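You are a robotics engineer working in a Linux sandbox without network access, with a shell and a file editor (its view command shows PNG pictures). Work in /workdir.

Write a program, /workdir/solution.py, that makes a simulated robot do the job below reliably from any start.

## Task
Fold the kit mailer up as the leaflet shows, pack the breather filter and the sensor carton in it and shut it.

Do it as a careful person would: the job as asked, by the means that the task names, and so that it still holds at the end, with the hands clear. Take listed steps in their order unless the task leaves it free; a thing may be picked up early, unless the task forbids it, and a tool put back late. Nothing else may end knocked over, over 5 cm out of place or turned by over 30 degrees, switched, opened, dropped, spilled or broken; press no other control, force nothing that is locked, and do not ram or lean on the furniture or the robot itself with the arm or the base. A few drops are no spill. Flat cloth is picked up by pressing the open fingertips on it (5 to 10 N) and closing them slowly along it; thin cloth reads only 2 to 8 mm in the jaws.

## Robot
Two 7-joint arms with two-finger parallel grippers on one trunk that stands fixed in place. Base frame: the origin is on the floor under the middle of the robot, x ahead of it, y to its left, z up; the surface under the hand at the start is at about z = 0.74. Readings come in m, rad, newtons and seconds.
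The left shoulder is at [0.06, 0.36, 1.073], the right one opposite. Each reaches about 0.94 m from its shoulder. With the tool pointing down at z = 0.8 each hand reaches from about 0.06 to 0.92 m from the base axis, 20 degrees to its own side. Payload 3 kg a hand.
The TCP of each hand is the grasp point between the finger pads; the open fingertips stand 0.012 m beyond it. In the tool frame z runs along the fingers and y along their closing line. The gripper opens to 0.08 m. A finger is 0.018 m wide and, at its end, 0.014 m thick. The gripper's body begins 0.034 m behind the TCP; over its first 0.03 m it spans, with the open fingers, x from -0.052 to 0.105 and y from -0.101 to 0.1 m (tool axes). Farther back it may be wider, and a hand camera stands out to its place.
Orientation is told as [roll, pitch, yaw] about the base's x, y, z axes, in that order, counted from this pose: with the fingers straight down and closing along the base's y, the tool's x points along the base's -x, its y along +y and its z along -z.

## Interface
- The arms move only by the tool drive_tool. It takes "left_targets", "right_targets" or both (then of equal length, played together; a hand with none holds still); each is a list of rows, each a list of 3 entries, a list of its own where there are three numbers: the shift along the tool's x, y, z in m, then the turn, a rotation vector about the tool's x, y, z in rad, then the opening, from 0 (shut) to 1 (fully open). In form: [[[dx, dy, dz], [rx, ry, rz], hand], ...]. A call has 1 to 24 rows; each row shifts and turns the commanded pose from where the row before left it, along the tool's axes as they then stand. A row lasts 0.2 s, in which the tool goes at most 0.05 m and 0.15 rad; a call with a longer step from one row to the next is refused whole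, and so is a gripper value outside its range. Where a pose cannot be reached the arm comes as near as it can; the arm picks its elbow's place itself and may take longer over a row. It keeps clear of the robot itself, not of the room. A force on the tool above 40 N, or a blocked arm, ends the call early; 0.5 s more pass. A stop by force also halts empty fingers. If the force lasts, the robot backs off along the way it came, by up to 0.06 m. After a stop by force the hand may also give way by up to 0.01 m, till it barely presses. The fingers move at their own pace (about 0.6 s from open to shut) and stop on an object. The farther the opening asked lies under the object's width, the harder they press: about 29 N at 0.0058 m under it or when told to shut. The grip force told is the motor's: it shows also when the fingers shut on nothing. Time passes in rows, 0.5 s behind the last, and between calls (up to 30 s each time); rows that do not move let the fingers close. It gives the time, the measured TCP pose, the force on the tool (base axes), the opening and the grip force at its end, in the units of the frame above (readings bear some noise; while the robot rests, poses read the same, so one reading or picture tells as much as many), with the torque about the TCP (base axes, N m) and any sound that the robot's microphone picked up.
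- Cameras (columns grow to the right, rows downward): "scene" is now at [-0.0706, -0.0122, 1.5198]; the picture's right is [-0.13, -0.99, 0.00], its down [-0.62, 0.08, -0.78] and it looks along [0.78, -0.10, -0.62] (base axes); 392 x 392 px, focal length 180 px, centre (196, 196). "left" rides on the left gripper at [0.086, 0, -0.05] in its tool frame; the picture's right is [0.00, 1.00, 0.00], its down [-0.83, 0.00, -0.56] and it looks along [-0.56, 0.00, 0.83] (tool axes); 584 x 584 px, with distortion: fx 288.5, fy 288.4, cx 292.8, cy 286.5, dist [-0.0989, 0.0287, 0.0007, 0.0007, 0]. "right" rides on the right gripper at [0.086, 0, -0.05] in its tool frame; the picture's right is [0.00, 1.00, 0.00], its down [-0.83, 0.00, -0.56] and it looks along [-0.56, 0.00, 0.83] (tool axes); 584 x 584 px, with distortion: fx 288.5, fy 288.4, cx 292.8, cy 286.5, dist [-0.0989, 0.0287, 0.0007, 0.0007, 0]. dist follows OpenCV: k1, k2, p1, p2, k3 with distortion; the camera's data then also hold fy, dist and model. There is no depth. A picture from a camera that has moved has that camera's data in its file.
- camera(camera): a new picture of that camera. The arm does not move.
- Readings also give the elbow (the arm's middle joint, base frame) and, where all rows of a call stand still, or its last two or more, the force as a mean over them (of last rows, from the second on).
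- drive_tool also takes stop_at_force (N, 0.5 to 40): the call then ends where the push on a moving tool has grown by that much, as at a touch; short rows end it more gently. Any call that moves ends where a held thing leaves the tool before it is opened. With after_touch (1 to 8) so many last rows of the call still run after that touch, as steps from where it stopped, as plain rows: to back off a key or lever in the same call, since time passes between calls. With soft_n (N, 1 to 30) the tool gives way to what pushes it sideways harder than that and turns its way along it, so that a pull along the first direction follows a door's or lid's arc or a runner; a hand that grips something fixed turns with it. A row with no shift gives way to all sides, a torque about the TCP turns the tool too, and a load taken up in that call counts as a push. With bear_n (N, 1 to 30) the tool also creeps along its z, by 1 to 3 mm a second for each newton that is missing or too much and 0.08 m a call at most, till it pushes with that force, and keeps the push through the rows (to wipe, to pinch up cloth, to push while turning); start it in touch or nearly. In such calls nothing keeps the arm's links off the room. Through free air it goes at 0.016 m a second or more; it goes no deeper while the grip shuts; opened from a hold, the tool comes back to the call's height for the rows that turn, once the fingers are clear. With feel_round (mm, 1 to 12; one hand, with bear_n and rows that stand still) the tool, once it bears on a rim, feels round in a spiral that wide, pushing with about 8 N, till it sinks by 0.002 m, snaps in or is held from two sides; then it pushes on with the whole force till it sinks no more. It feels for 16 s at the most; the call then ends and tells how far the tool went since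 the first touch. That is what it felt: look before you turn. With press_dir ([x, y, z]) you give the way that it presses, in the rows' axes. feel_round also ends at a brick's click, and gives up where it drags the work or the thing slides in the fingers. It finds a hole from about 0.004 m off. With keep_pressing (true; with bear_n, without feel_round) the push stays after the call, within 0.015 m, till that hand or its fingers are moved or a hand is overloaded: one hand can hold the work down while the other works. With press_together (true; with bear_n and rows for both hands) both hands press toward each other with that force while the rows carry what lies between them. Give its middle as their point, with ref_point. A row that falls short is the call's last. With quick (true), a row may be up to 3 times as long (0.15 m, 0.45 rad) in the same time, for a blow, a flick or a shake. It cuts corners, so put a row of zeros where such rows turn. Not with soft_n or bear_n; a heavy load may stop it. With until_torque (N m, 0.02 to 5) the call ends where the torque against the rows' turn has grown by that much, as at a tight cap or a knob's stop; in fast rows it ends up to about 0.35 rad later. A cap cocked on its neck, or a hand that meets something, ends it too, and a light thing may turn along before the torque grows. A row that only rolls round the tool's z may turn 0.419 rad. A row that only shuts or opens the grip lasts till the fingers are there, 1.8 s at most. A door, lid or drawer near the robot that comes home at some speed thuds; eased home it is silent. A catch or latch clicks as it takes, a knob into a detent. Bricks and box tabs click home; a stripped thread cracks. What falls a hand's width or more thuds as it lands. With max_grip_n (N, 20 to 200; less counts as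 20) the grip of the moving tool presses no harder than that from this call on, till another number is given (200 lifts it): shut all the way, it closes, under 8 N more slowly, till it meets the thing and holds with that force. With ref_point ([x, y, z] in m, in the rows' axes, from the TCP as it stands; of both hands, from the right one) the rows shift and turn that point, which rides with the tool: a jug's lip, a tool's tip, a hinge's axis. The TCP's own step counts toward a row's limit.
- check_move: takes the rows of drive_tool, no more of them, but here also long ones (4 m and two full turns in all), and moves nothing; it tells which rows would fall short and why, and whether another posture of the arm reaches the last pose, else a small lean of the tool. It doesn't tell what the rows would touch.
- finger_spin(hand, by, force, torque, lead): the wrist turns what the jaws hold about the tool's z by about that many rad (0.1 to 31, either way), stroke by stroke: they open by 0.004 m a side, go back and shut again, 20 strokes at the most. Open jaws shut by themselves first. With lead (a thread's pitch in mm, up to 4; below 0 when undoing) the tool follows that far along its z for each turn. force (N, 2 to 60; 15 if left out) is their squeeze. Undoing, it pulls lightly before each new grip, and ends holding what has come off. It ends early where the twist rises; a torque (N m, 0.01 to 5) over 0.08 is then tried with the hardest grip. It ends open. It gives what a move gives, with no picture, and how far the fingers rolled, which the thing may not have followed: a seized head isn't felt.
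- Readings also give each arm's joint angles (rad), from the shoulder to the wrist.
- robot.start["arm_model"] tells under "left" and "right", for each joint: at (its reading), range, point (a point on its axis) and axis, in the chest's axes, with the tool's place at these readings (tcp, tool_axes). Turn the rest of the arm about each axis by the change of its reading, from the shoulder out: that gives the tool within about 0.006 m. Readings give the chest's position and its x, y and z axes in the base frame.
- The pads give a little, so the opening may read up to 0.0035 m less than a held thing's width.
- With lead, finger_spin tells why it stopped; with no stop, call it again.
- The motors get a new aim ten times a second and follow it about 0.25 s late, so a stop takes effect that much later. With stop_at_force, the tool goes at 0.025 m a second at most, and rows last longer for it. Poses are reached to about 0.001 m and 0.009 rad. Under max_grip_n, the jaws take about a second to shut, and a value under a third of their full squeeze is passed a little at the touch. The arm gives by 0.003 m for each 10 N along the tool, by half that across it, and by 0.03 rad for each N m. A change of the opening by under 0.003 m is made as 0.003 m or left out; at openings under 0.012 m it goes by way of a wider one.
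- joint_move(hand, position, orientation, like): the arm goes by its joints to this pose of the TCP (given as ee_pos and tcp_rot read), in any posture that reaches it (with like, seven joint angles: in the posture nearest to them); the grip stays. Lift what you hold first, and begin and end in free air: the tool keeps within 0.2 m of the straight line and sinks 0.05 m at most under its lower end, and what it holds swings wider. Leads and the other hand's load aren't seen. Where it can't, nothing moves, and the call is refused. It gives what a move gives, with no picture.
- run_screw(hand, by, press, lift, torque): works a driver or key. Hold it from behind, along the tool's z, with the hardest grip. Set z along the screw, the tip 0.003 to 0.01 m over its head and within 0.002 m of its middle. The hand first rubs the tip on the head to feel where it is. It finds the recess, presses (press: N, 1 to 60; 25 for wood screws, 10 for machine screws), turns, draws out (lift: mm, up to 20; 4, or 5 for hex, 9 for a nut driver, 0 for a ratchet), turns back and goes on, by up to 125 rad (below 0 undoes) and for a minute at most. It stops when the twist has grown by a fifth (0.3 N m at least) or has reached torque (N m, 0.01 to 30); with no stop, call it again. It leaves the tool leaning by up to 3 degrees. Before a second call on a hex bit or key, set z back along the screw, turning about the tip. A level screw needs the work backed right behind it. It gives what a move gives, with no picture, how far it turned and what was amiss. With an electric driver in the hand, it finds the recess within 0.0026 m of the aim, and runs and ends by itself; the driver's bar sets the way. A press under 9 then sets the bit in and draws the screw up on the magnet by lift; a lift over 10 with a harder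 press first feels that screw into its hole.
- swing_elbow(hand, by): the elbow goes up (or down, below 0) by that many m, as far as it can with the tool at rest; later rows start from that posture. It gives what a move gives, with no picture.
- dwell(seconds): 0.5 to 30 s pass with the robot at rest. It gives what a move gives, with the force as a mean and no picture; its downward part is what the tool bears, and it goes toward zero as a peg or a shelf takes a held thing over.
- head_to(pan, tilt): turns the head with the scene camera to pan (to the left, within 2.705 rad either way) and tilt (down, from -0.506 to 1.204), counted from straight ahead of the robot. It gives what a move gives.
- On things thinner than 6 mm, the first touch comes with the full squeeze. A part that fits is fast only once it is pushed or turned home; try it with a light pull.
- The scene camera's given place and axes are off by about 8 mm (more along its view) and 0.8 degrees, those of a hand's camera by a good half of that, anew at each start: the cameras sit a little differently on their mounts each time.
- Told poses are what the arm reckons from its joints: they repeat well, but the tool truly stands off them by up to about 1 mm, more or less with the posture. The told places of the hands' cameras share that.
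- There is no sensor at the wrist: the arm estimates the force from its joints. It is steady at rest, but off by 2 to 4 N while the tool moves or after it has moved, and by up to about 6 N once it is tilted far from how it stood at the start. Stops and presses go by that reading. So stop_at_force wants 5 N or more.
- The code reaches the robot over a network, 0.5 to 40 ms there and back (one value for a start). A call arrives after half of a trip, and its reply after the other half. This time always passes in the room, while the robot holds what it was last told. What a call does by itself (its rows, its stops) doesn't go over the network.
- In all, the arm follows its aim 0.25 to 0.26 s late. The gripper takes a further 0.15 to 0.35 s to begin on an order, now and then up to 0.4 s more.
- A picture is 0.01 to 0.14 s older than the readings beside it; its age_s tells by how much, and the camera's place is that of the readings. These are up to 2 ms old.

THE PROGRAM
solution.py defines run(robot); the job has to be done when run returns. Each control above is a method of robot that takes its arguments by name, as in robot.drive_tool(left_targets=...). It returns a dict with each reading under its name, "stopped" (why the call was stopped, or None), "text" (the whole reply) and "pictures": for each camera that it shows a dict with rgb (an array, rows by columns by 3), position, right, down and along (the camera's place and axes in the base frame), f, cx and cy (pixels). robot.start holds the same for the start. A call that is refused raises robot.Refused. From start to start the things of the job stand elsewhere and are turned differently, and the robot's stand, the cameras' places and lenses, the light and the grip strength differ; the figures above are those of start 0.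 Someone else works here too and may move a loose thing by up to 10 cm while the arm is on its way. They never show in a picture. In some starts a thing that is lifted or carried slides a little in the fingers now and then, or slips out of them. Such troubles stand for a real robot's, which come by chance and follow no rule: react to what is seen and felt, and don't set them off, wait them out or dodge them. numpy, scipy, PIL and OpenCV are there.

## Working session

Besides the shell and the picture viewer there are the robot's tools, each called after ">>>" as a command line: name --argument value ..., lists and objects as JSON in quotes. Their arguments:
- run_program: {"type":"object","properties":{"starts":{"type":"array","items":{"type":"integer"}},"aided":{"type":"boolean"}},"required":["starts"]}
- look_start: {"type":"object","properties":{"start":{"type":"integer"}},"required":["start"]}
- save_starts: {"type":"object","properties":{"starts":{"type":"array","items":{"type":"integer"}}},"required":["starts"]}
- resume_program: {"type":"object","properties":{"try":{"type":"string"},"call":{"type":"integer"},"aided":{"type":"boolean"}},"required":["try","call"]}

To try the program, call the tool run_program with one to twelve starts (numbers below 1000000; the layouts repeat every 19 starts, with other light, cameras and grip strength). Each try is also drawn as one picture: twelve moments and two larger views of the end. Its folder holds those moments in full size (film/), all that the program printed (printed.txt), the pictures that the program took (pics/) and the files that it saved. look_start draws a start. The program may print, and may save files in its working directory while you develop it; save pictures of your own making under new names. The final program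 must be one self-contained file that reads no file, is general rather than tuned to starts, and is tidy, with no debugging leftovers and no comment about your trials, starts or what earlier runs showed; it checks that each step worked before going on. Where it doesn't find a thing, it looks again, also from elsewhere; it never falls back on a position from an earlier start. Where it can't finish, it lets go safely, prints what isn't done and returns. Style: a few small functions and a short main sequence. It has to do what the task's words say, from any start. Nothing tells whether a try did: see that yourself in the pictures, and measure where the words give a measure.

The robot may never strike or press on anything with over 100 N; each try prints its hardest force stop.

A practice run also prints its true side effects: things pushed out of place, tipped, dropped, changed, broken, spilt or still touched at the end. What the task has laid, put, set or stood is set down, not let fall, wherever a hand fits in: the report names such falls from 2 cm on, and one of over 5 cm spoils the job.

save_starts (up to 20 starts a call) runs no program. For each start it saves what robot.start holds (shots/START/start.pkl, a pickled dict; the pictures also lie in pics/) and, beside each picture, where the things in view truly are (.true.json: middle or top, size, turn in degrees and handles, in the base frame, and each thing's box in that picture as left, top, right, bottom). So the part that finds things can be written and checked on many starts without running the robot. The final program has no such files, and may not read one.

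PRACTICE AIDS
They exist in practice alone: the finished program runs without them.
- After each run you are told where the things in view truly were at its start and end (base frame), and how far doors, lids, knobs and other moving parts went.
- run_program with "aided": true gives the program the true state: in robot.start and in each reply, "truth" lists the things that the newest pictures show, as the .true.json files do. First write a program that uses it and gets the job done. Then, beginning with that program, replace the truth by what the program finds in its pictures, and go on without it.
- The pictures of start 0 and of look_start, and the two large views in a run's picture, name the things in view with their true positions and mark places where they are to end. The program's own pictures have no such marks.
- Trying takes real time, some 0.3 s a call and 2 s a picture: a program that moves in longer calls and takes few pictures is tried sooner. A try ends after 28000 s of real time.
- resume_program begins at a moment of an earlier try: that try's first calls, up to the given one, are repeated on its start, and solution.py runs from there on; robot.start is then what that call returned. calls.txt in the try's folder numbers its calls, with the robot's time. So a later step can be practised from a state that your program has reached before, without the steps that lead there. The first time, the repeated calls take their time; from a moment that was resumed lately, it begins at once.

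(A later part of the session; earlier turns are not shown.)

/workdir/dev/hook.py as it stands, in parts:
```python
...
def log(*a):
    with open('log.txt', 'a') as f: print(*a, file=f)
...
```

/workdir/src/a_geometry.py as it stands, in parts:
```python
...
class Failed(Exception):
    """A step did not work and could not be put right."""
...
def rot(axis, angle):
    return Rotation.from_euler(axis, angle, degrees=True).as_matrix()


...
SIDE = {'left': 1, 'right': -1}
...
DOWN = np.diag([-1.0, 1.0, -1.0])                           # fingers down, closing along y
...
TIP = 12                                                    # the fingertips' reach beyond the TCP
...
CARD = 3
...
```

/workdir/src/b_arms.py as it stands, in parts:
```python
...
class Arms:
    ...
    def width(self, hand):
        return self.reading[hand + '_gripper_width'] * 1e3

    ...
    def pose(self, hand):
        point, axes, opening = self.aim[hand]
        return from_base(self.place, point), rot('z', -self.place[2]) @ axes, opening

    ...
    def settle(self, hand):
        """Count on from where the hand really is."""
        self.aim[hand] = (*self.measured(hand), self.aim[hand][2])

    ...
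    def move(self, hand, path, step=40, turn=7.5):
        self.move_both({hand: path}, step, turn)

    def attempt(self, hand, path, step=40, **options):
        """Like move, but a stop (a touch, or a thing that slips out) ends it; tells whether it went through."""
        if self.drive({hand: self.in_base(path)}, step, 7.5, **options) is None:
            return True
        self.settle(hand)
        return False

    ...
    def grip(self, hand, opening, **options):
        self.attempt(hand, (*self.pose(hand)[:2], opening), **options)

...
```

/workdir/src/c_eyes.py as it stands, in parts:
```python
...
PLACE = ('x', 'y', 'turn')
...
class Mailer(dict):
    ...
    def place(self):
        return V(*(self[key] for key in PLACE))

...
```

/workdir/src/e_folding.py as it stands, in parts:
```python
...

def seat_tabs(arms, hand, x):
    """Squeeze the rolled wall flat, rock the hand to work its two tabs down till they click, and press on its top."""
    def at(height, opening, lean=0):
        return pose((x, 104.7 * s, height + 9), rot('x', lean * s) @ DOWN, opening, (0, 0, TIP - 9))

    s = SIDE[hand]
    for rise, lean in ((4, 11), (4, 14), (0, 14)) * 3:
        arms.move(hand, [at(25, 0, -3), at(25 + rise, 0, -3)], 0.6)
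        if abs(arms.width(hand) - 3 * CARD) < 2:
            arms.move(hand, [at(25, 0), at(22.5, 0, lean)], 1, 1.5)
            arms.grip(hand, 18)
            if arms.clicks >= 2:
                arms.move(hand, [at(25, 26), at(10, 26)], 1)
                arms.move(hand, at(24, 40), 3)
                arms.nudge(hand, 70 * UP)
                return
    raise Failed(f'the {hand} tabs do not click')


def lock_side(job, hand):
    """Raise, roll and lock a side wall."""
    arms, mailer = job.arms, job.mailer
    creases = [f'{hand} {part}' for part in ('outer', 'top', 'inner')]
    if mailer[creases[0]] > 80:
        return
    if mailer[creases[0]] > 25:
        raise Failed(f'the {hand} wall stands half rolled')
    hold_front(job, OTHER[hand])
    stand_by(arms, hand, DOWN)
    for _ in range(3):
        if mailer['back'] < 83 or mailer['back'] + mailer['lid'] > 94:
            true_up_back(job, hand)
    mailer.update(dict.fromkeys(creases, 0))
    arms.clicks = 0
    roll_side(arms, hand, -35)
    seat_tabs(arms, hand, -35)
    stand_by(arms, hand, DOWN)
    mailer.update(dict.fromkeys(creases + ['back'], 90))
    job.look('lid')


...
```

```bash
cd /workdir; cat > dev/x.py <<'E'
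def seat_only(job, hand):
    arms = job.arms
    job.mailer.update(zip(PLACE, (526.2, 12.5, -0.8))); arms.place = job.mailer.place(); arms.settle(hand); arms.aim[hand] = (*arms.aim[hand][:2], 56)
    s, x = SIDE[hand], -35
    def inner_pad(y, height, opening):
        return pose((x, s * y, height), DOWN, opening, (0, -s * opening / 2, TIP))
    def at(height, opening, lean=0):
        return pose((x, 104.7 * s, height + 9), rot('x', lean * s) @ DOWN, opening, (0, 0, TIP - 9))
    arms.move(hand, [inner_pad(111 - opening, 26, opening) for opening in (48, 40, 32, 24, 16)], 1.5)
    arms.move(hand, [at(25, 0, -3), at(29, 0, -3)], 0.6)
    log('   w', arms.width(hand))
    for z in (25, 22, 19, 16, 13, 10):
        arms.attempt(hand, at(z, 0), 1, max_grip_n=20); log('   w', arms.width(hand))
    arms.grip(hand, 26)
    arms.move(hand, at(24, 40), 3)
STEPS = STEPS[:8] + (('side', seat_only, 'right'),) + STEPS[9:]
E
./mk2 from=123_start15:8 v=side last=9 extra=dev/x.py
```

```text
resume at call 193
```

>>> resume_program --try "123_start15" --call 216 --aided true

```text
start 15: the program ran to its end; ended at 478 s after 10 calls; force stops 0; side effects: sk box front is still touched; picture: runs/125_start15/film.png
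truly, at the start (base frame, m): kit mailer middle [0.517, -0.018, 0.741], turned -78.0 degrees; breather filter middle [0.718, 0.256, 0.76], turned -127.0 degrees; kit mailer inside top [0.521, -0.017, 0.743], turned -78.0 degrees; sensor carton middle [0.71, -0.196, 0.754], turned 59.0 degrees; kit mailer right inner wall middle [0.562, -0.222, 0.741], turned to 0.0 degrees (shut 90.0, open 0.0); kit mailer right wall top middle [0.555, -0.189, 0.741], turned to 0.0 degrees (shut 90.0, open 0.0); kit mailer right back ear middle [0.641, -0.129, 0.741], turned to 0.0 degrees (shut 90.0, open 0.0); kit mailer right outer wall middle [0.547, -0.155, 0.741], turned to 0.0 degrees (shut 90.0, open 0.0); kit mailer right lid wing middle [0.734, -0.094, 0.741], turned to 0.0 degrees (shut 90.0, open 0.0); kit mailer right front ear middle [0.452, -0.171, 0.741], turned to -0.0 degrees (shut 90.0, open 0.0); kit mailer left inner wall middle [0.472, 0.186, 0.741], turned to 0.0 degrees (shut 90.0, open 0.0); kit mailer left back ear middle [0.583, 0.134, 0.741], turned to 0.0 degrees (shut 90.0, open 0.0); kit mailer left lid wing middle [0.683, 0.142, 0.741], turned to 0.0 degrees (shut 90.0, open 0.0); kit mailer left wall top middle [0.48, 0.153, 0.741], turned to 0.0 degrees (shut 90.0, open 0.0); kit mailer left outer wall middle [0.487, 0.119, 0.741], turned to 0.0 degrees (shut 90.0, open 0.0); kit mailer back wall middle [0.613, 0.003, 0.741], turned to -0.0 degrees (shut 90.0, open 0.0)
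truly, at the end (base frame, m): kit mailer middle [0.526, 0.013, 0.742], turned -91.0 degrees; breather filter middle [0.59, 0.429, 0.76], turned -127.0 degrees; kit mailer inside top [0.53, 0.013, 0.743], turned -91.0 degrees; sensor carton middle [0.589, -0.431, 0.754], turned 0.0 degrees; kit mailer right front ear middle [0.488, -0.092, 0.772], turned to 89.6 degrees (shut 90.0, open 0.0); kit mailer right outer wall middle [0.524, -0.095, 0.773], turned to 89.6 degrees (shut 90.0, open 0.0); kit mailer right inner wall middle [0.524, -0.088, 0.774], turned to 96.6 degrees (shut 90.0, open 0.0); kit mailer right wall top middle [0.524, -0.092, 0.805], turned to 82.7 degrees (shut 90.0, open 0.0); kit mailer left front ear middle [0.49, 0.118, 0.772], turned to 90.7 degrees (shut 90.0, open 0.0); kit mailer front wall middle [0.459, 0.014, 0.773], turned to 89.7 degrees (shut 90.0, open 0.0); kit mailer right back ear middle [0.562, -0.092, 0.773], turned to 89.6 degrees (shut 90.0, open 0.0); kit mailer left outer wall middle [0.527, 0.153, 0.742], turned to 0.3 degrees (shut 90.0, open 0.0); kit mailer left back ear middle [0.565, 0.12, 0.773], turned to 85.5 degrees (shut 90.0, open 0.0); kit mailer right lid wing middle [0.598, -0.108, 0.871], turned to -1.4 degrees (shut 90.0, open 0.0); kit mailer back wall middle [0.593, 0.012, 0.773], turned to 87.9 degrees (shut 90.0, open 0.0); kit mailer left inner wall middle [0.528, 0.222, 0.742], turned to -0.0 degrees (shut 90.0, open 0.0)
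truly, parts that move: kit mailer right inner wall turns from 90 (shut) to 0 (open) degrees: 0 at the start, 0 to 109.2 on the way, 96.6 at the end; kit mailer right wall top turns from 90 (shut) to 0 (open) degrees: 0 at the start, 0 to 82.7 on the way, 82.7 at the end; kit mailer right back ear turns from 90 (shut) to 0 (open) degrees: 0 at the start, 0 to 89.9 on the way, 89.6 at the end; kit mailer right outer wall turns from 90 (shut) to 0 (open) degrees: 0 at the start, 0 to 90.3 on the way, 89.6 at the end; kit mailer right lid wing turns from 90 (shut) to 0 (open) degrees: 0 at the start, -1.5 to 0 on the way, -1.4 at the end; kit mailer right front ear turns from 90 (shut) to 0 (open) degrees: -0 at the start, -0 to 93.3 on the way, 89.6 at the end; kit mailer left inner wall turns from 90 (shut) to 0 (open) degrees: 0 at the start, 0 to 0 on the way, -0 at the end; kit mailer left back ear turns from 90 (shut) to 0 (open) degrees: 0 at the start, 0 to 85.5 on the way, 85.5 at the end
```

```bash
cd /workdir; ./lg 1 180
```

```text
runs/125_start15
== 8 side call 193 t=460
  194 seat_only:1288 ri=87 rt=81 rfe=90 @[525.4  13.   -0.8] r[ -36. -101.   26.] F[-1.  4.  2.] w18/8
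  195 seat_only:1289 ri=109 rt=69 r[ -35. -104.   28.] F[-2. -0. -4.] w10/17
   w 10.200000000000001
  196 seat_only:1292 rt=73 r[ -35. -105.   26.] F[-1. -3.  5.] w9/15
   w 9.4
  197 seat_only:1292 r[ -35. -105.   27.] F[-4. -5. 13.] w9/14
   w 9.4
  198 seat_only:1292 ri=101 rt=79 r[ -35. -104.   25.] F[-5. -6. 17.] w10/15
   w 9.5
  199 ! seat_only:1292 heard: click, click
  199 seat_only:1292 back=87 r[ -34. -104.   23.] F[-4. -4. 17.] w10/16
   w 9.5
  200 seat_only:1292 r[ -34. -105.   21.] F[-5. -6. 20.] w10/15
   w 9.5
  201 seat_only:1292 r[ -34. -105.   21.] F[-8. -8. 27.] w10/15
   w 9.5
  202 seat_only:1293 ri=99 r[ -33. -104.   21.] F[-1. -2. -1.] NEAR r.body/ri -11
  203 seat_only:1294 rt=83 r[ -36. -105.   23.] F[-1. -1.  0.]
== 9 lock the left side wall call 203 t=478
```

```bash
cd /workdir; python3 - <<'E'
f = 'src/e_folding.py'
s = open(f).read()
old = s[s.index('def seat_tabs'):s.index('def lock_side')]
new = '''def seat_tabs(arms, hand, x):
    """Squeeze the rolled wall flat to bring its two tabs over their slots, and push it down till they click."""
    def at(height, opening, lean=0):
        return pose((x, 104.7 * s, height + 9), rot('x', lean * s) @ DOWN, opening, (0, 0, TIP - 9))

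    s = SIDE[hand]
    for lean in (0, 0, 8) * 2:
        arms.attempt(hand, [at(25, 0, -3), at(29, 0, -3)], 0.6, max_grip_n=200)
        if abs(arms.width(hand) - 3 * CARD) < 2:
            arms.attempt(hand, [at(25, 0), at(21, 0, lean), at(11, 0, lean)], 1, max_grip_n=20)
            arms.attempt(hand, [at(20, 26), at(10, 26)], 1.2, max_grip_n=200)
            arms.move(hand, at(25, 26), 3)
            if arms.clicks >= 2:
                arms.move(hand, [at(25, 40), at(95, 40)], 15)
                return
    raise Failed(f'the {hand} tabs do not click')


'''
open(f, 'w').write(s.replace(old, new))
E
./mk2 from=123_start15:8 last=10
```

```text
resume at call 193
```

>>> resume_program --try "123_start15" --call 193 --aided true

```text
start 15: the program ran to its end; ended at 567 s after 71 calls; force stops 0; side effects: sk box front is still touched; picture: runs/126_start15/film.png
truly, at the start (base frame, m): kit mailer middle [0.517, -0.018, 0.741], turned -78.0 degrees; breather filter middle [0.718, 0.256, 0.76], turned -127.0 degrees; kit mailer inside top [0.521, -0.017, 0.743], turned -78.0 degrees; sensor carton middle [0.71, -0.196, 0.754], turned 59.0 degrees; kit mailer right inner wall middle [0.562, -0.222, 0.741], turned to 0.0 degrees (shut 90.0, open 0.0); kit mailer right wall top middle [0.555, -0.189, 0.741], turned to 0.0 degrees (shut 90.0, open 0.0); kit mailer right back ear middle [0.641, -0.129, 0.741], turned to 0.0 degrees (shut 90.0, open 0.0); kit mailer right outer wall middle [0.547, -0.155, 0.741], turned to 0.0 degrees (shut 90.0, open 0.0); kit mailer right lid wing middle [0.734, -0.094, 0.741], turned to 0.0 degrees (shut 90.0, open 0.0); kit mailer right front ear middle [0.452, -0.171, 0.741], turned to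 -0.0 degrees (shut 90.0, open 0.0); kit mailer left inner wall middle [0.472, 0.186, 0.741], turned to 0.0 degrees (shut 90.0, open 0.0); kit mailer left back ear middle [0.583, 0.134, 0.741], turned to 0.0 degrees (shut 90.0, open 0.0); kit mailer left lid wing middle [0.683, 0.142, 0.741], turned to 0.0 degrees (shut 90.0, open 0.0); kit mailer left wall top middle [0.48, 0.153, 0.741], turned to 0.0 degrees (shut 90.0, open 0.0); kit mailer left outer wall middle [0.487, 0.119, 0.741], turned to 0.0 degrees (shut 90.0, open 0.0); kit mailer back wall middle [0.613, 0.003, 0.741], turned to -0.0 degrees (shut 90.0, open 0.0)
truly, at the end (base frame, m): kit mailer middle [0.525, 0.015, 0.742], turned -90.0 degrees; breather filter middle [0.59, 0.429, 0.76], turned -127.0 degrees; kit mailer inside top [0.529, 0.015, 0.743], turned -90.0 degrees; sensor carton middle [0.589, -0.431, 0.754], turned 0.0 degrees; kit mailer front wall middle [0.458, 0.016, 0.773], turned to 89.8 degrees (shut 90.0, open 0.0); kit mailer right wall top middle [0.524, -0.09, 0.805], turned to 90.1 degrees (shut 90.0, open 0.0); kit mailer right inner wall middle [0.524, -0.086, 0.773], turned to 89.2 degrees (shut 90.0, open 0.0); kit mailer right outer wall middle [0.524, -0.093, 0.773], turned to 89.6 degrees (shut 90.0, open 0.0); kit mailer right back ear middle [0.561, -0.09, 0.772], turned to 89.6 degrees (shut 90.0, open 0.0); kit mailer back wall middle [0.591, 0.015, 0.773], turned to 89.3 degrees (shut 90.0, open 0.0); kit mailer right lid wing middle [0.594, -0.106, 0.871], turned to -1.4 degrees (shut 90.0, open 0.0); kit mailer lid middle [0.594, 0.015, 0.869], turned to -1.1 degrees (shut 90.0, open 0.0); kit mailer left inner wall middle [0.525, 0.117, 0.773], turned to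 85.2 degrees (shut 90.0, open 0.0); kit mailer left wall top middle [0.525, 0.12, 0.804], turned to 94.2 degrees (shut 90.0, open 0.0); kit mailer left outer wall middle [0.525, 0.124, 0.773], turned to 89.6 degrees (shut 90.0, open 0.0); kit mailer left back ear middle [0.562, 0.12, 0.772], turned to 89.6 degrees (shut 90.0, open 0.0)
truly, parts that move: kit mailer right inner wall turns from 90 (shut) to 0 (open) degrees: 0 at the start, 0 to 110 on the way, 89.2 at the end; kit mailer right wall top turns from 90 (shut) to 0 (open) degrees: 0 at the start, -0.3 to 90.2 on the way, 90.1 at the end; kit mailer right back ear turns from 90 (shut) to 0 (open) degrees: 0 at the start, -38 to 153 on the way, 89.6 at the end; kit mailer right outer wall turns from 90 (shut) to 0 (open) degrees: 0 at the start, -4.2 to 90.5 on the way, 89.6 at the end; kit mailer right lid wing turns from 90 (shut) to 0 (open) degrees: 0 at the start, -1.6 to 0.3 on the way, -1.4 at the end; kit mailer right front ear turns from 90 (shut) to 0 (open) degrees: -0 at the start, -33.9 to 170 on the way, 89.6 at the end; kit mailer left inner wall turns from 90 (shut) to 0 (open) degrees: 0 at the start, 0 to 108.4 on the way, 85.2 at the end; kit mailer left back ear turns from 90 (shut) to 0 (open) degrees: 0 at the start, -38 to 157 on the way, 89.6 at the end
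```

```bash
cd /workdir; ./lg 1 150 | grep -v true_up
```

```text
runs/126_start15
== 8 lock the right side wall call 193 t=408
  194 stand_by:886 @[525.7  13.7  -0.6] r[ -31. -272.  139.] F[-0. -2.  1.]
  207 LOOK [525.8  12.4  -0.8] err [-0.8 -0.6  0. ] back=85(86) lid=-0(-1) n=322 2s
  209 roll_side:963 back=82 front=82 @[524.   14.6  -0.5] t8 l[-67.  63.  58.] F[-1. -1. -3.] w3/22 r[ -35. -268.    3.] F[-2. -2.  2.]
  211 roll_side:965 rt=2 ro=4 front=90 l[-67.  64.  39.] F[-1.  1. 11.] w3/22 r[ -35. -252.    6.] F[-2. -4. -1.]
  212 roll_side:966 ri=6 rt=7 rbe=86 ro=74 r[ -36. -141.  116.] F[-3. -3.  1.]
  213 roll_side:967 ri=9 rt=11 rbe=91 ro=90 r[ -36. -106.  109.] F[ 0. -5.  0.]
  214 roll_side:968 ri=6 rt=17 r[ -36. -145.  109.] F[ 0. -0.  2.]
  215 roll_side:969 ri=13 rt=71 rbe=95 r[ -36. -114.   72.] F[-1. -2.  4.]
  216 roll_side:970 ri=41 rt=79 r[-36. -97.  51.] F[-0. -2.  4.]
  217 roll_side:971 ri=50 rt=89 rbe=89 r[-36. -94.  31.] F[-2. -1.  3.]
  218 roll_side:972 ri=82 rt=84 rfe=90 back=85 @[525.4  11.2  -0.8] r[ -37. -102.   27.] F[-3.  8.  1.] w19/10
  219 seat_tabs:982 ri=106 rt=70 r[ -37. -105.   29.] F[-0.  6. -3.] w11/14
  220 seat_tabs:982 ri=110 r[ -37. -106.   28.] F[-1.  3. -5.] w10/22
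  221 ! seat_tabs:984 heard: click, click
  221 seat_tabs:984 ri=100 rt=80 r[ -35. -106.   23.] F[-6. -4. 27.] w9/22
  222 seat_tabs:985 ri=89 rt=90 back=88 r[ -35. -106.   20.] F[-5. -3. 22.]
  228 LOOK [524.6  12.7  -0.9] err [-0.8 -0.1 -0.1] lid=-4(-1) n=272 2s
== 9 lock the left side wall call 228 t=486
  233 let_go:801 @[523.6  13.6  -0.7] l[-67.  62.  39.] F[-1. -0. -8.] w3/22
  241 LOOK [523.1  13.9  -0.6] err [-0.7  0.1  0. ] back=88(88) lid=-0(-1) n=306 2s
  246 roll_side:965 li=3 lt=4 lo=5 l[-35. 252.   6.] F[-1.  4.  1.] r[-66. -65.  43.] F[-5. -8. 15.] w3/22
  247 roll_side:966 li=7 lbe=88 lt=7 lo=76 l[-36. 140. 115.] F[-1. -0. -2.]
  248 roll_side:967 li=11 lt=13 lo=90 l[-36. 104. 108.] F[ 1.  0. -1.]
  249 roll_side:968 li=7 lt=18 l[-35. 143. 109.] F[-0. -2. -0.]
  250 roll_side:969 li=12 lt=74 l[-35. 112.  71.] F[ 2. -1.  3.]
  251 roll_side:970 li=15 lt=99 l[-35.  95.  51.] F[1. 0. 1.]
  252 roll_side:971 li=36 l[-35.  93.  30.] F[-0. -3.  2.]
  253 roll_side:972 li=68 lt=94 l[-36. 101.  26.] F[-1. -9.  1.] w21/21
  254 seat_tabs:982 li=88 lt=80 @[524.4  15.8  -0.3] l[-36. 104.  28.] F[-1. -7. -3.] w17/16
  255 seat_tabs:982 li=107 lt=70 l[-36. 106.  28.] F[-1. -2. -3.] w11/19
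  257 ! seat_tabs:984 heard: click, click
  257 seat_tabs:984 li=100 lt=81 l[-34. 108.  21.] F[-4.  5. 22.] w11/20
  258 seat_tabs:985 li=85 lt=94 l[-35. 106.  20.] F[-5.  2. 26.]
  264 LOOK [523.6  14.8  -0.2] err [-1.  -0.4  0.1] lid=-1(-1) n=258 2s
== 10 let go of the tray call 264 t=567
```

```bash
cd /workdir; sed -i 's/for lean in (0, 0, 8) \* 2:/for lean in (0, 0, 0, 8) * 3:/' src/e_folding.py; ./mk2 retry
```

```text
(no output)
```

>>> run_program --starts '[14,7,19,21,25,27]' --aided true

```text
start 14: the program ran to its end; ended at 825 s after 381 calls; force stops 0; side effects: none; picture: runs/127_start14/film.png
truly, at the start (base frame, m): kit mailer middle [0.463, -0.07, 0.741], turned -85.0 degrees; breather filter middle [0.706, 0.189, 0.76], turned -114.0 degrees; kit mailer inside top [0.467, -0.07, 0.743], turned -85.0 degrees; sensor carton middle [0.609, -0.325, 0.754], turned -123.0 degrees; kit mailer right inner wall middle [0.48, -0.279, 0.741], turned to 0.0 degrees (shut 90.0, open 0.0); kit mailer right wall top middle [0.477, -0.245, 0.741], turned to 0.0 degrees (shut 90.0, open 0.0); kit mailer right outer wall middle [0.474, -0.21, 0.741], turned to 0.0 degrees (shut 90.0, open 0.0); kit mailer right back ear middle [0.57, -0.197, 0.741], turned to 0.0 degrees (shut 90.0, open 0.0); kit mailer right front ear middle [0.377, -0.213, 0.741], turned to -0.0 degrees (shut 90.0, open 0.0); kit mailer right lid wing middle [0.668, -0.174, 0.741], turned to 0.0 degrees (shut 90.0, open 0.0); kit mailer back wall middle [0.56, -0.062, 0.741], turned to -0.0 degrees (shut 90.0, open 0.0); kit mailer left lid wing middle [0.648, 0.066, 0.741], turned to 0.0 degrees (shut 90.0, open 0.0); kit mailer front wall middle [0.365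, -0.079, 0.741], turned to 0.0 degrees (shut 90.0, open 0.0); kit mailer left back ear middle [0.548, 0.072, 0.741], turned to 0.0 degrees (shut 90.0, open 0.0); kit mailer lid middle [0.656, -0.054, 0.741], turned to 0.0 degrees (shut 90.0, open 0.0); kit mailer left inner wall middle [0.445, 0.138, 0.741], turned to 0.0 degrees (shut 90.0, open 0.0)
truly, at the end (base frame, m): kit mailer left wall top middle [0.515, 0.123, 0.805], turned to 89.6 degrees (shut 90.0, open 0.0); kit mailer left outer wall middle [0.515, 0.127, 0.773], turned to 89.6 degrees (shut 90.0, open 0.0); kit mailer left inner wall middle [0.515, 0.119, 0.774], turned to 89.7 degrees (shut 90.0, open 0.0); kit mailer right wall top middle [0.52, -0.087, 0.805], turned to 89.9 degrees (shut 90.0, open 0.0); kit mailer right outer wall middle [0.52, -0.09, 0.773], turned to 89.6 degrees (shut 90.0, open 0.0); kit mailer right inner wall middle [0.52, -0.083, 0.773], turned to 89.4 degrees (shut 90.0, open 0.0); kit mailer right lid wing middle [0.52, -0.077, 0.779], turned to 94.2 degrees (shut 90.0, open 0.0); clipboard middle [0.84, -0.46, 0.749], turned -85.0 degrees; kit mailer lid middle [0.518, 0.018, 0.802], turned to 90.9 degrees (shut 90.0, open 0.0); kit mailer back wall middle [0.583, 0.02, 0.773], turned to 91.2 degrees (shut 90.0, open 0.0)
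truly, parts that move: kit mailer right inner wall turns from 90 (shut) to 0 (open) degrees: 0 at the start, 0 to 109.1 on the way, 89.4 at the end; kit mailer right wall top turns from 90 (shut) to 0 (open) degrees: 0 at the start, -0.3 to 96.1 on the way, 89.9 at the end; kit mailer right outer wall turns from 90 (shut) to 0 (open) degrees: 0 at the start, -5.7 to 90.5 on the way, 89.6 at the end; kit mailer right back ear turns from 90 (shut) to 0 (open) degrees: 0 at the start, -39.7 to 153 on the way, 89.6 at the end; kit mailer right front ear turns from 90 (shut) to 0 (open) degrees: -0 at the start, -30.3 to 168.2 on the way, 89.6 at the end; kit mailer right lid wing turns from 90 (shut) to 0 (open) degrees: 0 at the start, -0.6 to 157.5 on the way, 94.2 at the end; kit mailer back wall turns from 90 (shut) to 0 (open) degrees: -0 at the start, -0.1 to 151.3 on the way, 91.2 at the end; kit mailer left lid wing turns from 90 (shut) to 0 (open) degrees: 0 at the start, 0 to 150.9 on the way, 89.4 at the end
pack the carton: the carton did not get to its place

start 7: the program ran to its end; ended at 812 s after 369 calls; force stops 1, the hardest at 40 N; side effects: none; picture: runs/127_start7/film.png
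truly, at the start (base frame, m): kit mailer middle [0.393, 0.014, 0.741], turned -118.0 degrees; breather filter middle [0.605, 0.224, 0.76], turned -116.0 degrees; kit mailer inside top [0.396, 0.012, 0.743], turned -118.0 degrees; sensor carton middle [0.591, -0.316, 0.754], turned -40.0 degrees; kit mailer tuck flap middle [0.645, -0.123, 0.741], turned to -0.0 degrees (shut 90.0, open 0.0); kit mailer right lid wing middle [0.508, -0.185, 0.741], turned to 0.0 degrees (shut 90.0, open 0.0); kit mailer left inner wall middle [0.492, 0.198, 0.741], turned to 0.0 degrees (shut 90.0, open 0.0); kit mailer left wall top middle [0.476, 0.168, 0.741], turned to 0.0 degrees (shut 90.0, open 0.0); kit mailer lid middle [0.564, -0.079, 0.741], turned to -0.0 degrees (shut 90.0, open 0.0); kit mailer left outer wall middle [0.459, 0.137, 0.741], turned to 0.0 degrees (shut 90.0, open 0.0); kit mailer left back ear middle [0.542, 0.087, 0.741], turned to 0.0 degrees (shut 90.0, open 0.0); kit mailer left front ear middle [0.372, 0.179, 0.741], turned to -0.0 degrees (shut 90.0, open 0.0); kit mailer right back ear middle [0.413, -0.151, 0.741], turned to 0.0 degrees (shut 90.0, open 0.0); kit mailer back wall middle [0.479, -0.033, 0.741], turned to -0.0 degrees (shut 90.0, open 0.0); kit mailer left lid wing middle [0.622, 0.027, 0.741], turned to 0.0 degrees (shut 90.0, open 0.0); leaflet middle [0.844, 0.006, 0.873], turned -89.0 degrees
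truly, at the end (base frame, m): kit mailer left wall top middle [0.523, 0.122, 0.805], turned to 90.4 degrees (shut 90.0, open 0.0); kit mailer left outer wall middle [0.523, 0.125, 0.773], turned to 89.6 degrees (shut 90.0, open 0.0); kit mailer left inner wall middle [0.523, 0.118, 0.773], turned to 89.0 degrees (shut 90.0, open 0.0); kit mailer right wall top middle [0.519, -0.088, 0.805], turned to 89.8 degrees (shut 90.0, open 0.0); kit mailer right outer wall middle [0.519, -0.092, 0.773], turned to 89.6 degrees (shut 90.0, open 0.0); kit mailer right inner wall middle [0.519, -0.085, 0.773], turned to 89.5 degrees (shut 90.0, open 0.0); kit mailer right lid wing middle [0.519, -0.078, 0.779], turned to 95.2 degrees (shut 90.0, open 0.0); clipboard middle [0.84, -0.46, 0.749], turned -85.0 degrees; kit mailer lid middle [0.522, 0.017, 0.802], turned to 91.0 degrees (shut 90.0, open 0.0); kit mailer front wall middle [0.454, 0.018, 0.773], turned to 89.3 degrees (shut 90.0, open 0.0)
truly, parts that move: kit mailer tuck flap turns from 90 (shut) to 0 (open) degrees: -0 at the start, -14.3 to 123.9 on the way, 88.6 at the end; kit mailer right lid wing turns from 90 (shut) to 0 (open) degrees: 0 at the start, -1.3 to 159 on the way, 95.2 at the end; kit mailer left inner wall turns from 90 (shut) to 0 (open) degrees: 0 at the start, 0 to 106.2 on the way, 89 at the end; kit mailer left wall top turns from 90 (shut) to 0 (open) degrees: 0 at the start, 0 to 99.2 on the way, 90.4 at the end; kit mailer lid turns from 90 (shut) to 0 (open) degrees: -0 at the start, -15.3 to 91 on the way, 91 at the end; kit mailer left outer wall turns from 90 (shut) to 0 (open) degrees: 0 at the start, 0 to 90.4 on the way, 89.6 at the end; kit mailer left back ear turns from 90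 (shut) to 0 (open) degrees: 0 at the start, -40.3 to 154.9 on the way, 89.6 at the end; kit mailer left front ear turns from 90 (shut) to 0 (open) degrees: -0 at the start, -39.2 to 167.1 on the way, 89.6 at the end

start 19: the program ran to its end; ended at 790 s after 365 calls; force stops 1, the hardest at 50 N; side effects: none; picture: runs/127_start19/film.png
truly, at the start (base frame, m): kit mailer middle [0.53, 0.05, 0.741], turned -93.0 degrees; breather filter middle [0.686, 0.25, 0.76], turned 163.0 degrees; kit mailer inside top [0.534, 0.05, 0.743], turned -93.0 degrees; sensor carton middle [0.662, -0.178, 0.754], turned 0.0 degrees; kit mailer right inner wall middle [0.519, -0.159, 0.741], turned to 0.0 degrees (shut 90.0, open 0.0); kit mailer right wall top middle [0.521, -0.124, 0.741], turned to 0.0 degrees (shut 90.0, open 0.0); kit mailer left inner wall middle [0.54, 0.259, 0.741], turned to 0.0 degrees (shut 90.0, open 0.0); kit mailer right outer wall middle [0.523, -0.09, 0.741], turned to 0.0 degrees (shut 90.0, open 0.0); kit mailer left wall top middle [0.538, 0.225, 0.741], turned to 0.0 degrees (shut 90.0, open 0.0); kit mailer right back ear middle [0.62, -0.089, 0.741], turned to 0.0 degrees (shut 90.0, open 0.0); kit mailer left outer wall middle [0.537, 0.19, 0.741], turned to 0.0 degrees (shut 90.0, open 0.0); kit mailer right front ear middle [0.426, -0.08, 0.741], turned to -0.0 degrees (shut 90.0, open 0.0); kit mailer left front ear middle [0.44, 0.19, 0.741], turned to -0.0 degrees (shut 90.0, open 0.0); kit mailer left back ear middle [0.633, 0.18, 0.741], turned to 0.0 degrees (shut 90.0, open 0.0); kit mailer right lid wing middle [0.72, -0.08, 0.741], turned to 0.0 degrees (shut 90.0, open 0.0); kit mailer back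 wall middle [0.628, 0.045, 0.741], turned to -0.0 degrees (shut 90.0, open 0.0)
truly, at the end (base frame, m): kit mailer middle [0.545, 0.019, 0.741], turned -89.0 degrees; kit mailer left wall top middle [0.543, 0.125, 0.804], turned to 91.8 degrees (shut 90.0, open 0.0); kit mailer left outer wall middle [0.543, 0.128, 0.773], turned to 89.6 degrees (shut 90.0, open 0.0); kit mailer left inner wall middle [0.543, 0.121, 0.773], turned to 87.6 degrees (shut 90.0, open 0.0); kit mailer right wall top middle [0.547, -0.086, 0.805], turned to 89.3 degrees (shut 90.0, open 0.0); kit mailer right outer wall middle [0.547, -0.089, 0.773], turned to 89.6 degrees (shut 90.0, open 0.0); kit mailer right inner wall middle [0.547, -0.082, 0.774], turned to 90.0 degrees (shut 90.0, open 0.0); kit mailer right lid wing middle [0.547, -0.075, 0.779], turned to 95.6 degrees (shut 90.0, open 0.0); kit mailer lid middle [0.546, 0.019, 0.802], turned to 90.9 degrees (shut 90.0, open 0.0); kit mailer front wall middle [0.478, 0.018, 0.773], turned to 89.2 degrees (shut 90.0, open 0.0)
truly, parts that move: kit mailer right inner wall turns from 90 (shut) to 0 (open) degrees: 0 at the start, 0 to 103.4 on the way, 90 at the end; kit mailer right wall top turns from 90 (shut) to 0 (open) degrees: 0 at the start, -0.3 to 96.7 on the way, 89.3 at the end; kit mailer left inner wall turns from 90 (shut) to 0 (open) degrees: 0 at the start, -0.1 to 109.1 on the way, 87.6 at the end; kit mailer right outer wall turns from 90 (shut) to 0 (open) degrees: 0 at the start, -3.5 to 90.4 on the way, 89.6 at the end; kit mailer left wall top turns from 90 (shut) to 0 (open) degrees: 0 at the start, 0 to 98.4 on the way, 91.8 at the end; kit mailer right back ear turns from 90 (shut) to 0 (open)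 degrees: 0 at the start, -35.9 to 156.5 on the way, 89.6 at the end; kit mailer left outer wall turns from 90 (shut) to 0 (open) degrees: 0 at the start, 0 to 90.4 on the way, 89.6 at the end; kit mailer right front ear turns from 90 (shut) to 0 (open) degrees: -0 at the start, -47.5 to 166.4 on the way, 89.6 at the end

start 21: the program ran to its end; ended at 818 s after 383 calls; force stops 1, the hardest at 40 N; side effects: none; picture: runs/127_start21/film.png
truly, at the start (base frame, m): kit mailer middle [0.422, -0.05, 0.741], turned -69.0 degrees; breather filter middle [0.649, 0.281, 0.76], turned 39.0 degrees; kit mailer inside top [0.426, -0.049, 0.743], turned -69.0 degrees; sensor carton middle [0.664, -0.278, 0.754], turned 23.0 degrees; kit mailer right inner wall middle [0.496, -0.246, 0.741], turned to 0.0 degrees (shut 90.0, open 0.0); kit mailer right back ear middle [0.56, -0.142, 0.741], turned to 0.0 degrees (shut 90.0, open 0.0); kit mailer right wall top middle [0.484, -0.214, 0.741], turned to 0.0 degrees (shut 90.0, open 0.0); kit mailer right outer wall middle [0.472, -0.181, 0.741], turned to 0.0 degrees (shut 90.0, open 0.0); kit mailer right lid wing middle [0.648, -0.094, 0.741], turned to 0.0 degrees (shut 90.0, open 0.0); kit mailer left lid wing middle [0.563, 0.132, 0.741], turned to 0.0 degrees (shut 90.0, open 0.0); kit mailer right front ear middle [0.379, -0.211, 0.741], turned to -0.0 degrees (shut 90.0, open 0.0); kit mailer left back ear middle [0.465, 0.11, 0.741], turned to 0.0 degrees (shut 90.0, open 0.0); kit mailer back wall middle [0.514, -0.016, 0.741], turned to -0.0 degrees (shut 90.0, open 0.0); kit mailer tuck flap middle [0.691, 0.051, 0.741], turned to -0.0 degrees (shut 90.0, open 0.0); kit mailer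 lid middle [0.604, 0.018, 0.741], turned to 0.0 degrees (shut 90.0, open 0.0); leaflet middle [0.891, -0.064, 0.873], turned -83.0 degrees
truly, at the end (base frame, m): kit mailer middle [0.537, 0.015, 0.741], turned -91.0 degrees; kit mailer left wall top middle [0.539, 0.12, 0.804], turned to 91.0 degrees (shut 90.0, open 0.0); kit mailer left outer wall middle [0.539, 0.123, 0.773], turned to 89.6 degrees (shut 90.0, open 0.0); kit mailer left inner wall middle [0.539, 0.116, 0.773], turned to 88.4 degrees (shut 90.0, open 0.0); kit mailer left lid wing middle [0.538, 0.111, 0.779], turned to 91.7 degrees (shut 90.0, open 0.0); kit mailer right wall top middle [0.536, -0.09, 0.805], turned to 90.4 degrees (shut 90.0, open 0.0); kit mailer right outer wall middle [0.536, -0.094, 0.773], turned to 89.6 degrees (shut 90.0, open 0.0); kit mailer right inner wall middle [0.536, -0.087, 0.773], turned to 89.0 degrees (shut 90.0, open 0.0); kit mailer right lid wing middle [0.536, -0.08, 0.779], turned to 95.5 degrees (shut 90.0, open 0.0); kit mailer lid middle [0.538, 0.015, 0.802], turned to 90.9 degrees (shut 90.0, open 0.0); kit mailer front wall middle [0.47, 0.016, 0.773], turned to 89.3 degrees (shut 90.0, open 0.0)
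truly, parts that move: kit mailer right inner wall turns from 90 (shut) to 0 (open) degrees: 0 at the start, 0 to 102.7 on the way, 89 at the end; kit mailer right back ear turns from 90 (shut) to 0 (open) degrees: 0 at the start, -42 to 155.6 on the way, 89.6 at the end; kit mailer right wall top turns from 90 (shut) to 0 (open) degrees: 0 at the start, -0.3 to 96.8 on the way, 90.4 at the end; kit mailer right outer wall turns from 90 (shut) to 0 (open) degrees: 0 at the start, -9.4 to 90.5 on the way, 89.6 at the end; kit mailer right lid wing turns from 90 (shut) to 0 (open) degrees: 0 at the start, -1 to 161.1 on the way, 95.5 at the end; kit mailer left lid wing turns from 90 (shut) to 0 (open) degrees: 0 at the start, 0 to 154 on the way, 91.7 at the end; kit mailer right front ear turns from 90 (shut) to 0 (open) degrees: -0 at the start, -42.3 to 168 on the way, 89.6 at the end; kit mailer left back ear turns from 90 (shut) to 0 (open) degrees: 0 at the start, -42 to 155.3 on the way, 89.6 at the end
stand the carton aside: the carton did not get to its place

start 25: the program ran to its end; ended at 814 s after 368 calls; force stops 1, the hardest at 40 N; side effects: none; picture: runs/127_start25/film.png
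truly, at the start (base frame, m): kit mailer middle [0.438, 0.148, 0.741], turned -116.0 degrees; breather filter middle [0.688, 0.268, 0.76], turned 164.0 degrees; kit mailer inside top [0.441, 0.146, 0.743], turned -116.0 degrees; sensor carton middle [0.671, -0.141, 0.754], turned 105.0 degrees; kit mailer left wall top middle [0.515, 0.304, 0.741], turned to 0.0 degrees (shut 90.0, open 0.0); kit mailer left outer wall middle [0.5, 0.273, 0.741], turned to 0.0 degrees (shut 90.0, open 0.0); kit mailer left front ear middle [0.411, 0.311, 0.741], turned to -0.0 degrees (shut 90.0, open 0.0); kit mailer left inner wall middle [0.53, 0.335, 0.741], turned to 0.0 degrees (shut 90.0, open 0.0); kit mailer right lid wing middle [0.56, -0.047, 0.741], turned to 0.0 degrees (shut 90.0, open 0.0); kit mailer left back ear middle [0.584, 0.226, 0.741], turned to 0.0 degrees (shut 90.0, open 0.0); kit mailer right back ear middle [0.464, -0.016, 0.741], turned to 0.0 degrees (shut 90.0, open 0.0); kit mailer front wall middle [0.35, 0.191, 0.741], turned to 0.0 degrees (shut 90.0, open 0.0); kit mailer tuck flap middle [0.695, 0.02, 0.741], turned to -0.0 degrees (shut 90.0, open 0.0); kit mailer lid middle [0.612, 0.061, 0.741], turned to -0.0 degrees (shut 90.0, open 0.0); kit mailer back wall middle [0.526, 0.104, 0.741], turned to -0.0 degrees (shut 90.0, open 0.0); kit mailer left lid wing middle [0.667, 0.169, 0.741], turned to 0.0 degrees (shut 90.0, open 0.0)
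truly, at the end (base frame, m): kit mailer middle [0.518, 0.014, 0.741], turned -90.0 degrees; kit mailer left wall top middle [0.519, 0.119, 0.805], turned to 89.9 degrees (shut 90.0, open 0.0); kit mailer left outer wall middle [0.519, 0.123, 0.773], turned to 89.6 degrees (shut 90.0, open 0.0); kit mailer left inner wall middle [0.519, 0.115, 0.773], turned to 89.4 degrees (shut 90.0, open 0.0); kit mailer right wall top middle [0.517, -0.091, 0.805], turned to 90.4 degrees (shut 90.0, open 0.0); kit mailer right outer wall middle [0.517, -0.095, 0.773], turned to 89.6 degrees (shut 90.0, open 0.0); kit mailer right inner wall middle [0.517, -0.087, 0.773], turned to 88.9 degrees (shut 90.0, open 0.0); kit mailer right lid wing middle [0.517, -0.082, 0.779], turned to 91.8 degrees (shut 90.0, open 0.0); clipboard middle [0.84, -0.41, 0.749], turned -85.0 degrees; kit mailer lid middle [0.518, 0.014, 0.802], turned to 90.9 degrees (shut 90.0, open 0.0)
truly, parts that move: kit mailer left wall top turns from 90 (shut) to 0 (open) degrees: 0 at the start, 0 to 99.2 on the way, 89.9 at the end; kit mailer left outer wall turns from 90 (shut) to 0 (open) degrees: 0 at the start, 0 to 90.4 on the way, 89.6 at the end; kit mailer left front ear turns from 90 (shut) to 0 (open) degrees: -0 at the start, -35 to 166.9 on the way, 89.6 at the end; kit mailer left inner wall turns from 90 (shut) to 0 (open) degrees: 0 at the start, 0 to 108.4 on the way, 89.4 at the end; kit mailer right lid wing turns from 90 (shut) to 0 (open) degrees: 0 at the start, -1.3 to 154.5 on the way, 91.8 at the end; kit mailer left back ear turns from 90 (shut) to 0 (open) degrees: 0 at the start, -42 to 155.7 on the way, 89.6 at the end; kit mailer right back ear turns from 90 (shut) to 0 (open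) degrees: 0 at the start, -42 to 153.4 on the way, 89.6 at the end; kit mailer front wall turns from 90 (shut) to 0 (open) degrees: 0 at the start, 0 to 150.3 on the way, 89.2 at the end

start 27: the program ran to its end; ended at 854 s after 383 calls; force stops 0; side effects: none; picture: runs/127_start27/film.png
truly, at the start (base frame, m): kit mailer middle [0.444, -0.102, 0.741], turned -123.0 degrees; breather filter middle [0.569, 0.263, 0.76], turned -19.0 degrees; kit mailer inside top [0.447, -0.104, 0.743], turned -123.0 degrees; sensor carton middle [0.57, -0.448, 0.754], turned -150.0 degrees; kit mailer right lid wing middle [0.543, -0.31, 0.741], turned to 0.0 degrees (shut 90.0, open 0.0); kit mailer left inner wall middle [0.557, 0.074, 0.741], turned to 0.0 degrees (shut 90.0, open 0.0); kit mailer left wall top middle [0.539, 0.045, 0.741], turned to 0.0 degrees (shut 90.0, open 0.0); kit mailer right back ear middle [0.452, -0.268, 0.741], turned to 0.0 degrees (shut 90.0, open 0.0); kit mailer lid middle [0.607, -0.207, 0.741], turned to -0.0 degrees (shut 90.0, open 0.0); kit mailer left outer wall middle [0.52, 0.016, 0.741], turned to 0.0 degrees (shut 90.0, open 0.0); kit mailer back wall middle [0.527, -0.155, 0.741], turned to -0.0 degrees (shut 90.0, open 0.0); kit mailer tuck flap middle [0.685, -0.258, 0.741], turned to -0.0 degrees (shut 90.0, open 0.0); kit mailer left back ear middle [0.598, -0.041, 0.741], turned to 0.0 degrees (shut 90.0, open 0.0); kit mailer left front ear middle [0.436, 0.064, 0.741], turned to -0.0 degrees (shut 90.0, open 0.0); kit mailer right outer wall middle [0.368, -0.22, 0.741], turned to 0.0 degrees (shut 90.0, open 0.0); kit mailer right wall top middle [0.349, -0.249, 0.741], turned to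 0.0 degrees (shut 90.0, open 0.0)
truly, at the end (base frame, m): kit mailer left wall top middle [0.547, 0.122, 0.805], turned to 89.4 degrees (shut 90.0, open 0.0); kit mailer left outer wall middle [0.547, 0.125, 0.773], turned to 89.6 degrees (shut 90.0, open 0.0); kit mailer left inner wall middle [0.546, 0.118, 0.774], turned to 90.0 degrees (shut 90.0, open 0.0); kit mailer left lid wing middle [0.546, 0.113, 0.779], turned to 92.5 degrees (shut 90.0, open 0.0); kit mailer right wall top middle [0.542, -0.088, 0.805], turned to 89.8 degrees (shut 90.0, open 0.0); kit mailer right outer wall middle [0.542, -0.092, 0.773], turned to 89.6 degrees (shut 90.0, open 0.0); kit mailer right inner wall middle [0.542, -0.085, 0.773], turned to 89.5 degrees (shut 90.0, open 0.0); kit mailer lid middle [0.545, 0.017, 0.802], turned to 90.9 degrees (shut 90.0, open 0.0); kit mailer front wall middle [0.477, 0.018, 0.773], turned to 89.2 degrees (shut 90.0, open 0.0); kit mailer tuck flap middle [0.48, 0.018, 0.772], turned to 88.7 degrees (shut 90.0, open 0.0)
truly, parts that move: kit mailer right lid wing turns from 90 (shut) to 0 (open) degrees: 0 at the start, -0.7 to 159.1 on the way, 95 at the end; kit mailer left inner wall turns from 90 (shut) to 0 (open) degrees: 0 at the start, 0 to 108.8 on the way, 90 at the end; kit mailer left wall top turns from 90 (shut) to 0 (open) degrees: 0 at the start, 0 to 98.6 on the way, 89.4 at the end; kit mailer right back ear turns from 90 (shut) to 0 (open) degrees: 0 at the start, -40.6 to 155.6 on the way, 89.6 at the end; kit mailer lid turns from 90 (shut) to 0 (open) degrees: -0 at the start, -15.1 to 90.9 on the way, 90.9 at the end; kit mailer left outer wall turns from 90 (shut) to 0 (open) degrees: 0 at the start, 0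 to 90.4 on the way, 89.6 at the end; kit mailer back wall turns from 90 (shut) to 0 (open) degrees: -0 at the start, -0.2 to 151.5 on the way, 91.1 at the end; kit mailer tuck flap turns from 90 (shut) to 0 (open) degrees: -0 at the start, -15 to 120.3 on the way, 88.7 at the end
shut the lid: the lid crease stands at 45 degrees
shut the lid: the lid stands half shut
shut the lid: the lid stands half shut
shut the lid: the lid stands half shut
```

```bash
cd /workdir; ./sm 6 '####' 150; for d in $(ls -d runs/* | tail -6); do echo $d $(grep -o "roll_side:966.*F" $d/log.txt | grep -o "[lr][to]=[0-9]*" | tr '\n' ' ') squeezes $(grep -c seat_tabs:982 $d/log.txt) pushes $(grep "seat_tabs:984" $d/log.txt | grep -vc heard); done
```

```text
# runs/127_start14
  281 ! set_down:599 stopped in row 13 (right hand): the held thing left the tool
PRINT pack the carton: the carton did not get to its place
DONE 824.8 {'ri': 89, 'rt': 90, 'ro': 90, 'rbe': 90, 'rfe': 90, 'rw': 94, 'back': 91, 'lw': 89, 'front': 89, 'lbe': 90, 'lid': 91, 'li': 90, 'lt': 90,
== 14 shut the lid call 358 t=773
# runs/127_start19
  256 ! seat_tabs:985 stopped in row 2 (left hand): the force on the tool passed its limit at 50 N 
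  344 ! shut_lid:1079 stopped in row 11 (left hand): the held thing left the tool
DONE 790.0 {'ri': 90, 'rt': 89, 'li': 88, 'ro': 90, 'lt': 92, 'rbe': 90, 'lo': 90, 'rfe': 90, 'lfe': 90, 'lbe': 90, 'rw': 96, 'back': 91, 'lw': 93, 'f
== 14 shut the lid call 341 t=738
# runs/127_start21
  18 ! set_down:599 stopped in row 6 (right hand): the held thing left the tool
PRINT stand the carton aside: the carton did not get to its place
  239 ! seat_tabs:982 stopped in row 6 (left hand): the force on the tool passed its limit at 40 N 
DONE 817.5 {'ri': 89, 'rbe': 90, 'rt': 90, 'ro': 90, 'rw': 96, 'lw': 92, 'rfe': 90, 'lbe': 90, 'back': 91, 'flap': 89, 'lid': 91, 'li': 88, 'lo': 90, 
== 14 shut the lid call 360 t=766
# runs/127_start25
  84 ! let_go:805 left hand out of reach, approached as far as the arm can: row 5 (row 5: joint 5, 6 at its end (1 is at the shoulder); short by 0.02 
  85 ! home:257 left hand out of reach, approached as far as the arm can: row 1 (row 1: joint 5, 6 at its end (1 is at the shoulder); short by 0.032 m
  211 ! roll_side:965 stopped in row 8 (left hand): the force on the tool passed its limit at 40 N 
DONE 814.0 {'lt': 90, 'lo': 90, 'lfe': 90, 'li': 89, 'rw': 92, 'lbe': 90, 'rbe': 90, 'front': 89, 'flap': 89, 'lid': 91, 'back': 91, 'lw': 94, 'rt': 9
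== 14 shut the lid call 345 t=763
# runs/127_start27
PRINT shut the lid: the lid crease stands at 45 degrees
PRINT shut the lid: the lid stands half shut
PRINT shut the lid: the lid stands half shut
PRINT shut the lid: the lid stands half shut
== 14 shut the lid call 340 t=747
# runs/127_start7
  83 ! let_go:805 left hand out of reach, approached as far as the arm can: row 5 (row 5: joint 5, 6 at its end (1 is at the shoulder); short by 0.02 
  84 ! home:257 left hand out of reach, approached as far as the arm can: row 1 (row 1: joint 5, 6 at its end (1 is at the shoulder); short by 0.032 m
  103 ! prise_up:675 stopped in row 9 (left hand): the force on the tool passed its limit at 40 N 
DONE 811.9 {'flap': 89, 'rw': 95, 'li': 89, 'lt': 90, 'lid': 91, 'lo': 90, 'lbe': 90, 'lfe': 90, 'rbe': 90, 'back': 91, 'lw': 92, 'ri': 90, 'rt': 90, 
== 14 shut the lid call 345 t=761
runs/127_start14 rt=7 ro=75 lt=7 lo=75 squeezes 2 pushes 2
runs/127_start19 rt=7 ro=75 lo=76 squeezes 2 pushes 2
runs/127_start21 rt=7 ro=75 lo=75 lt=7 squeezes 3 pushes 1
runs/127_start25 rt=7 ro=76 lt=7 lo=75 squeezes 3 pushes 2
runs/127_start27 ro=76 rt=7 lt=7 lo=75 squeezes 2 pushes 2
runs/127_start7 rt=7 ro=75 lt=7 lo=75 squeezes 5 pushes 2
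```

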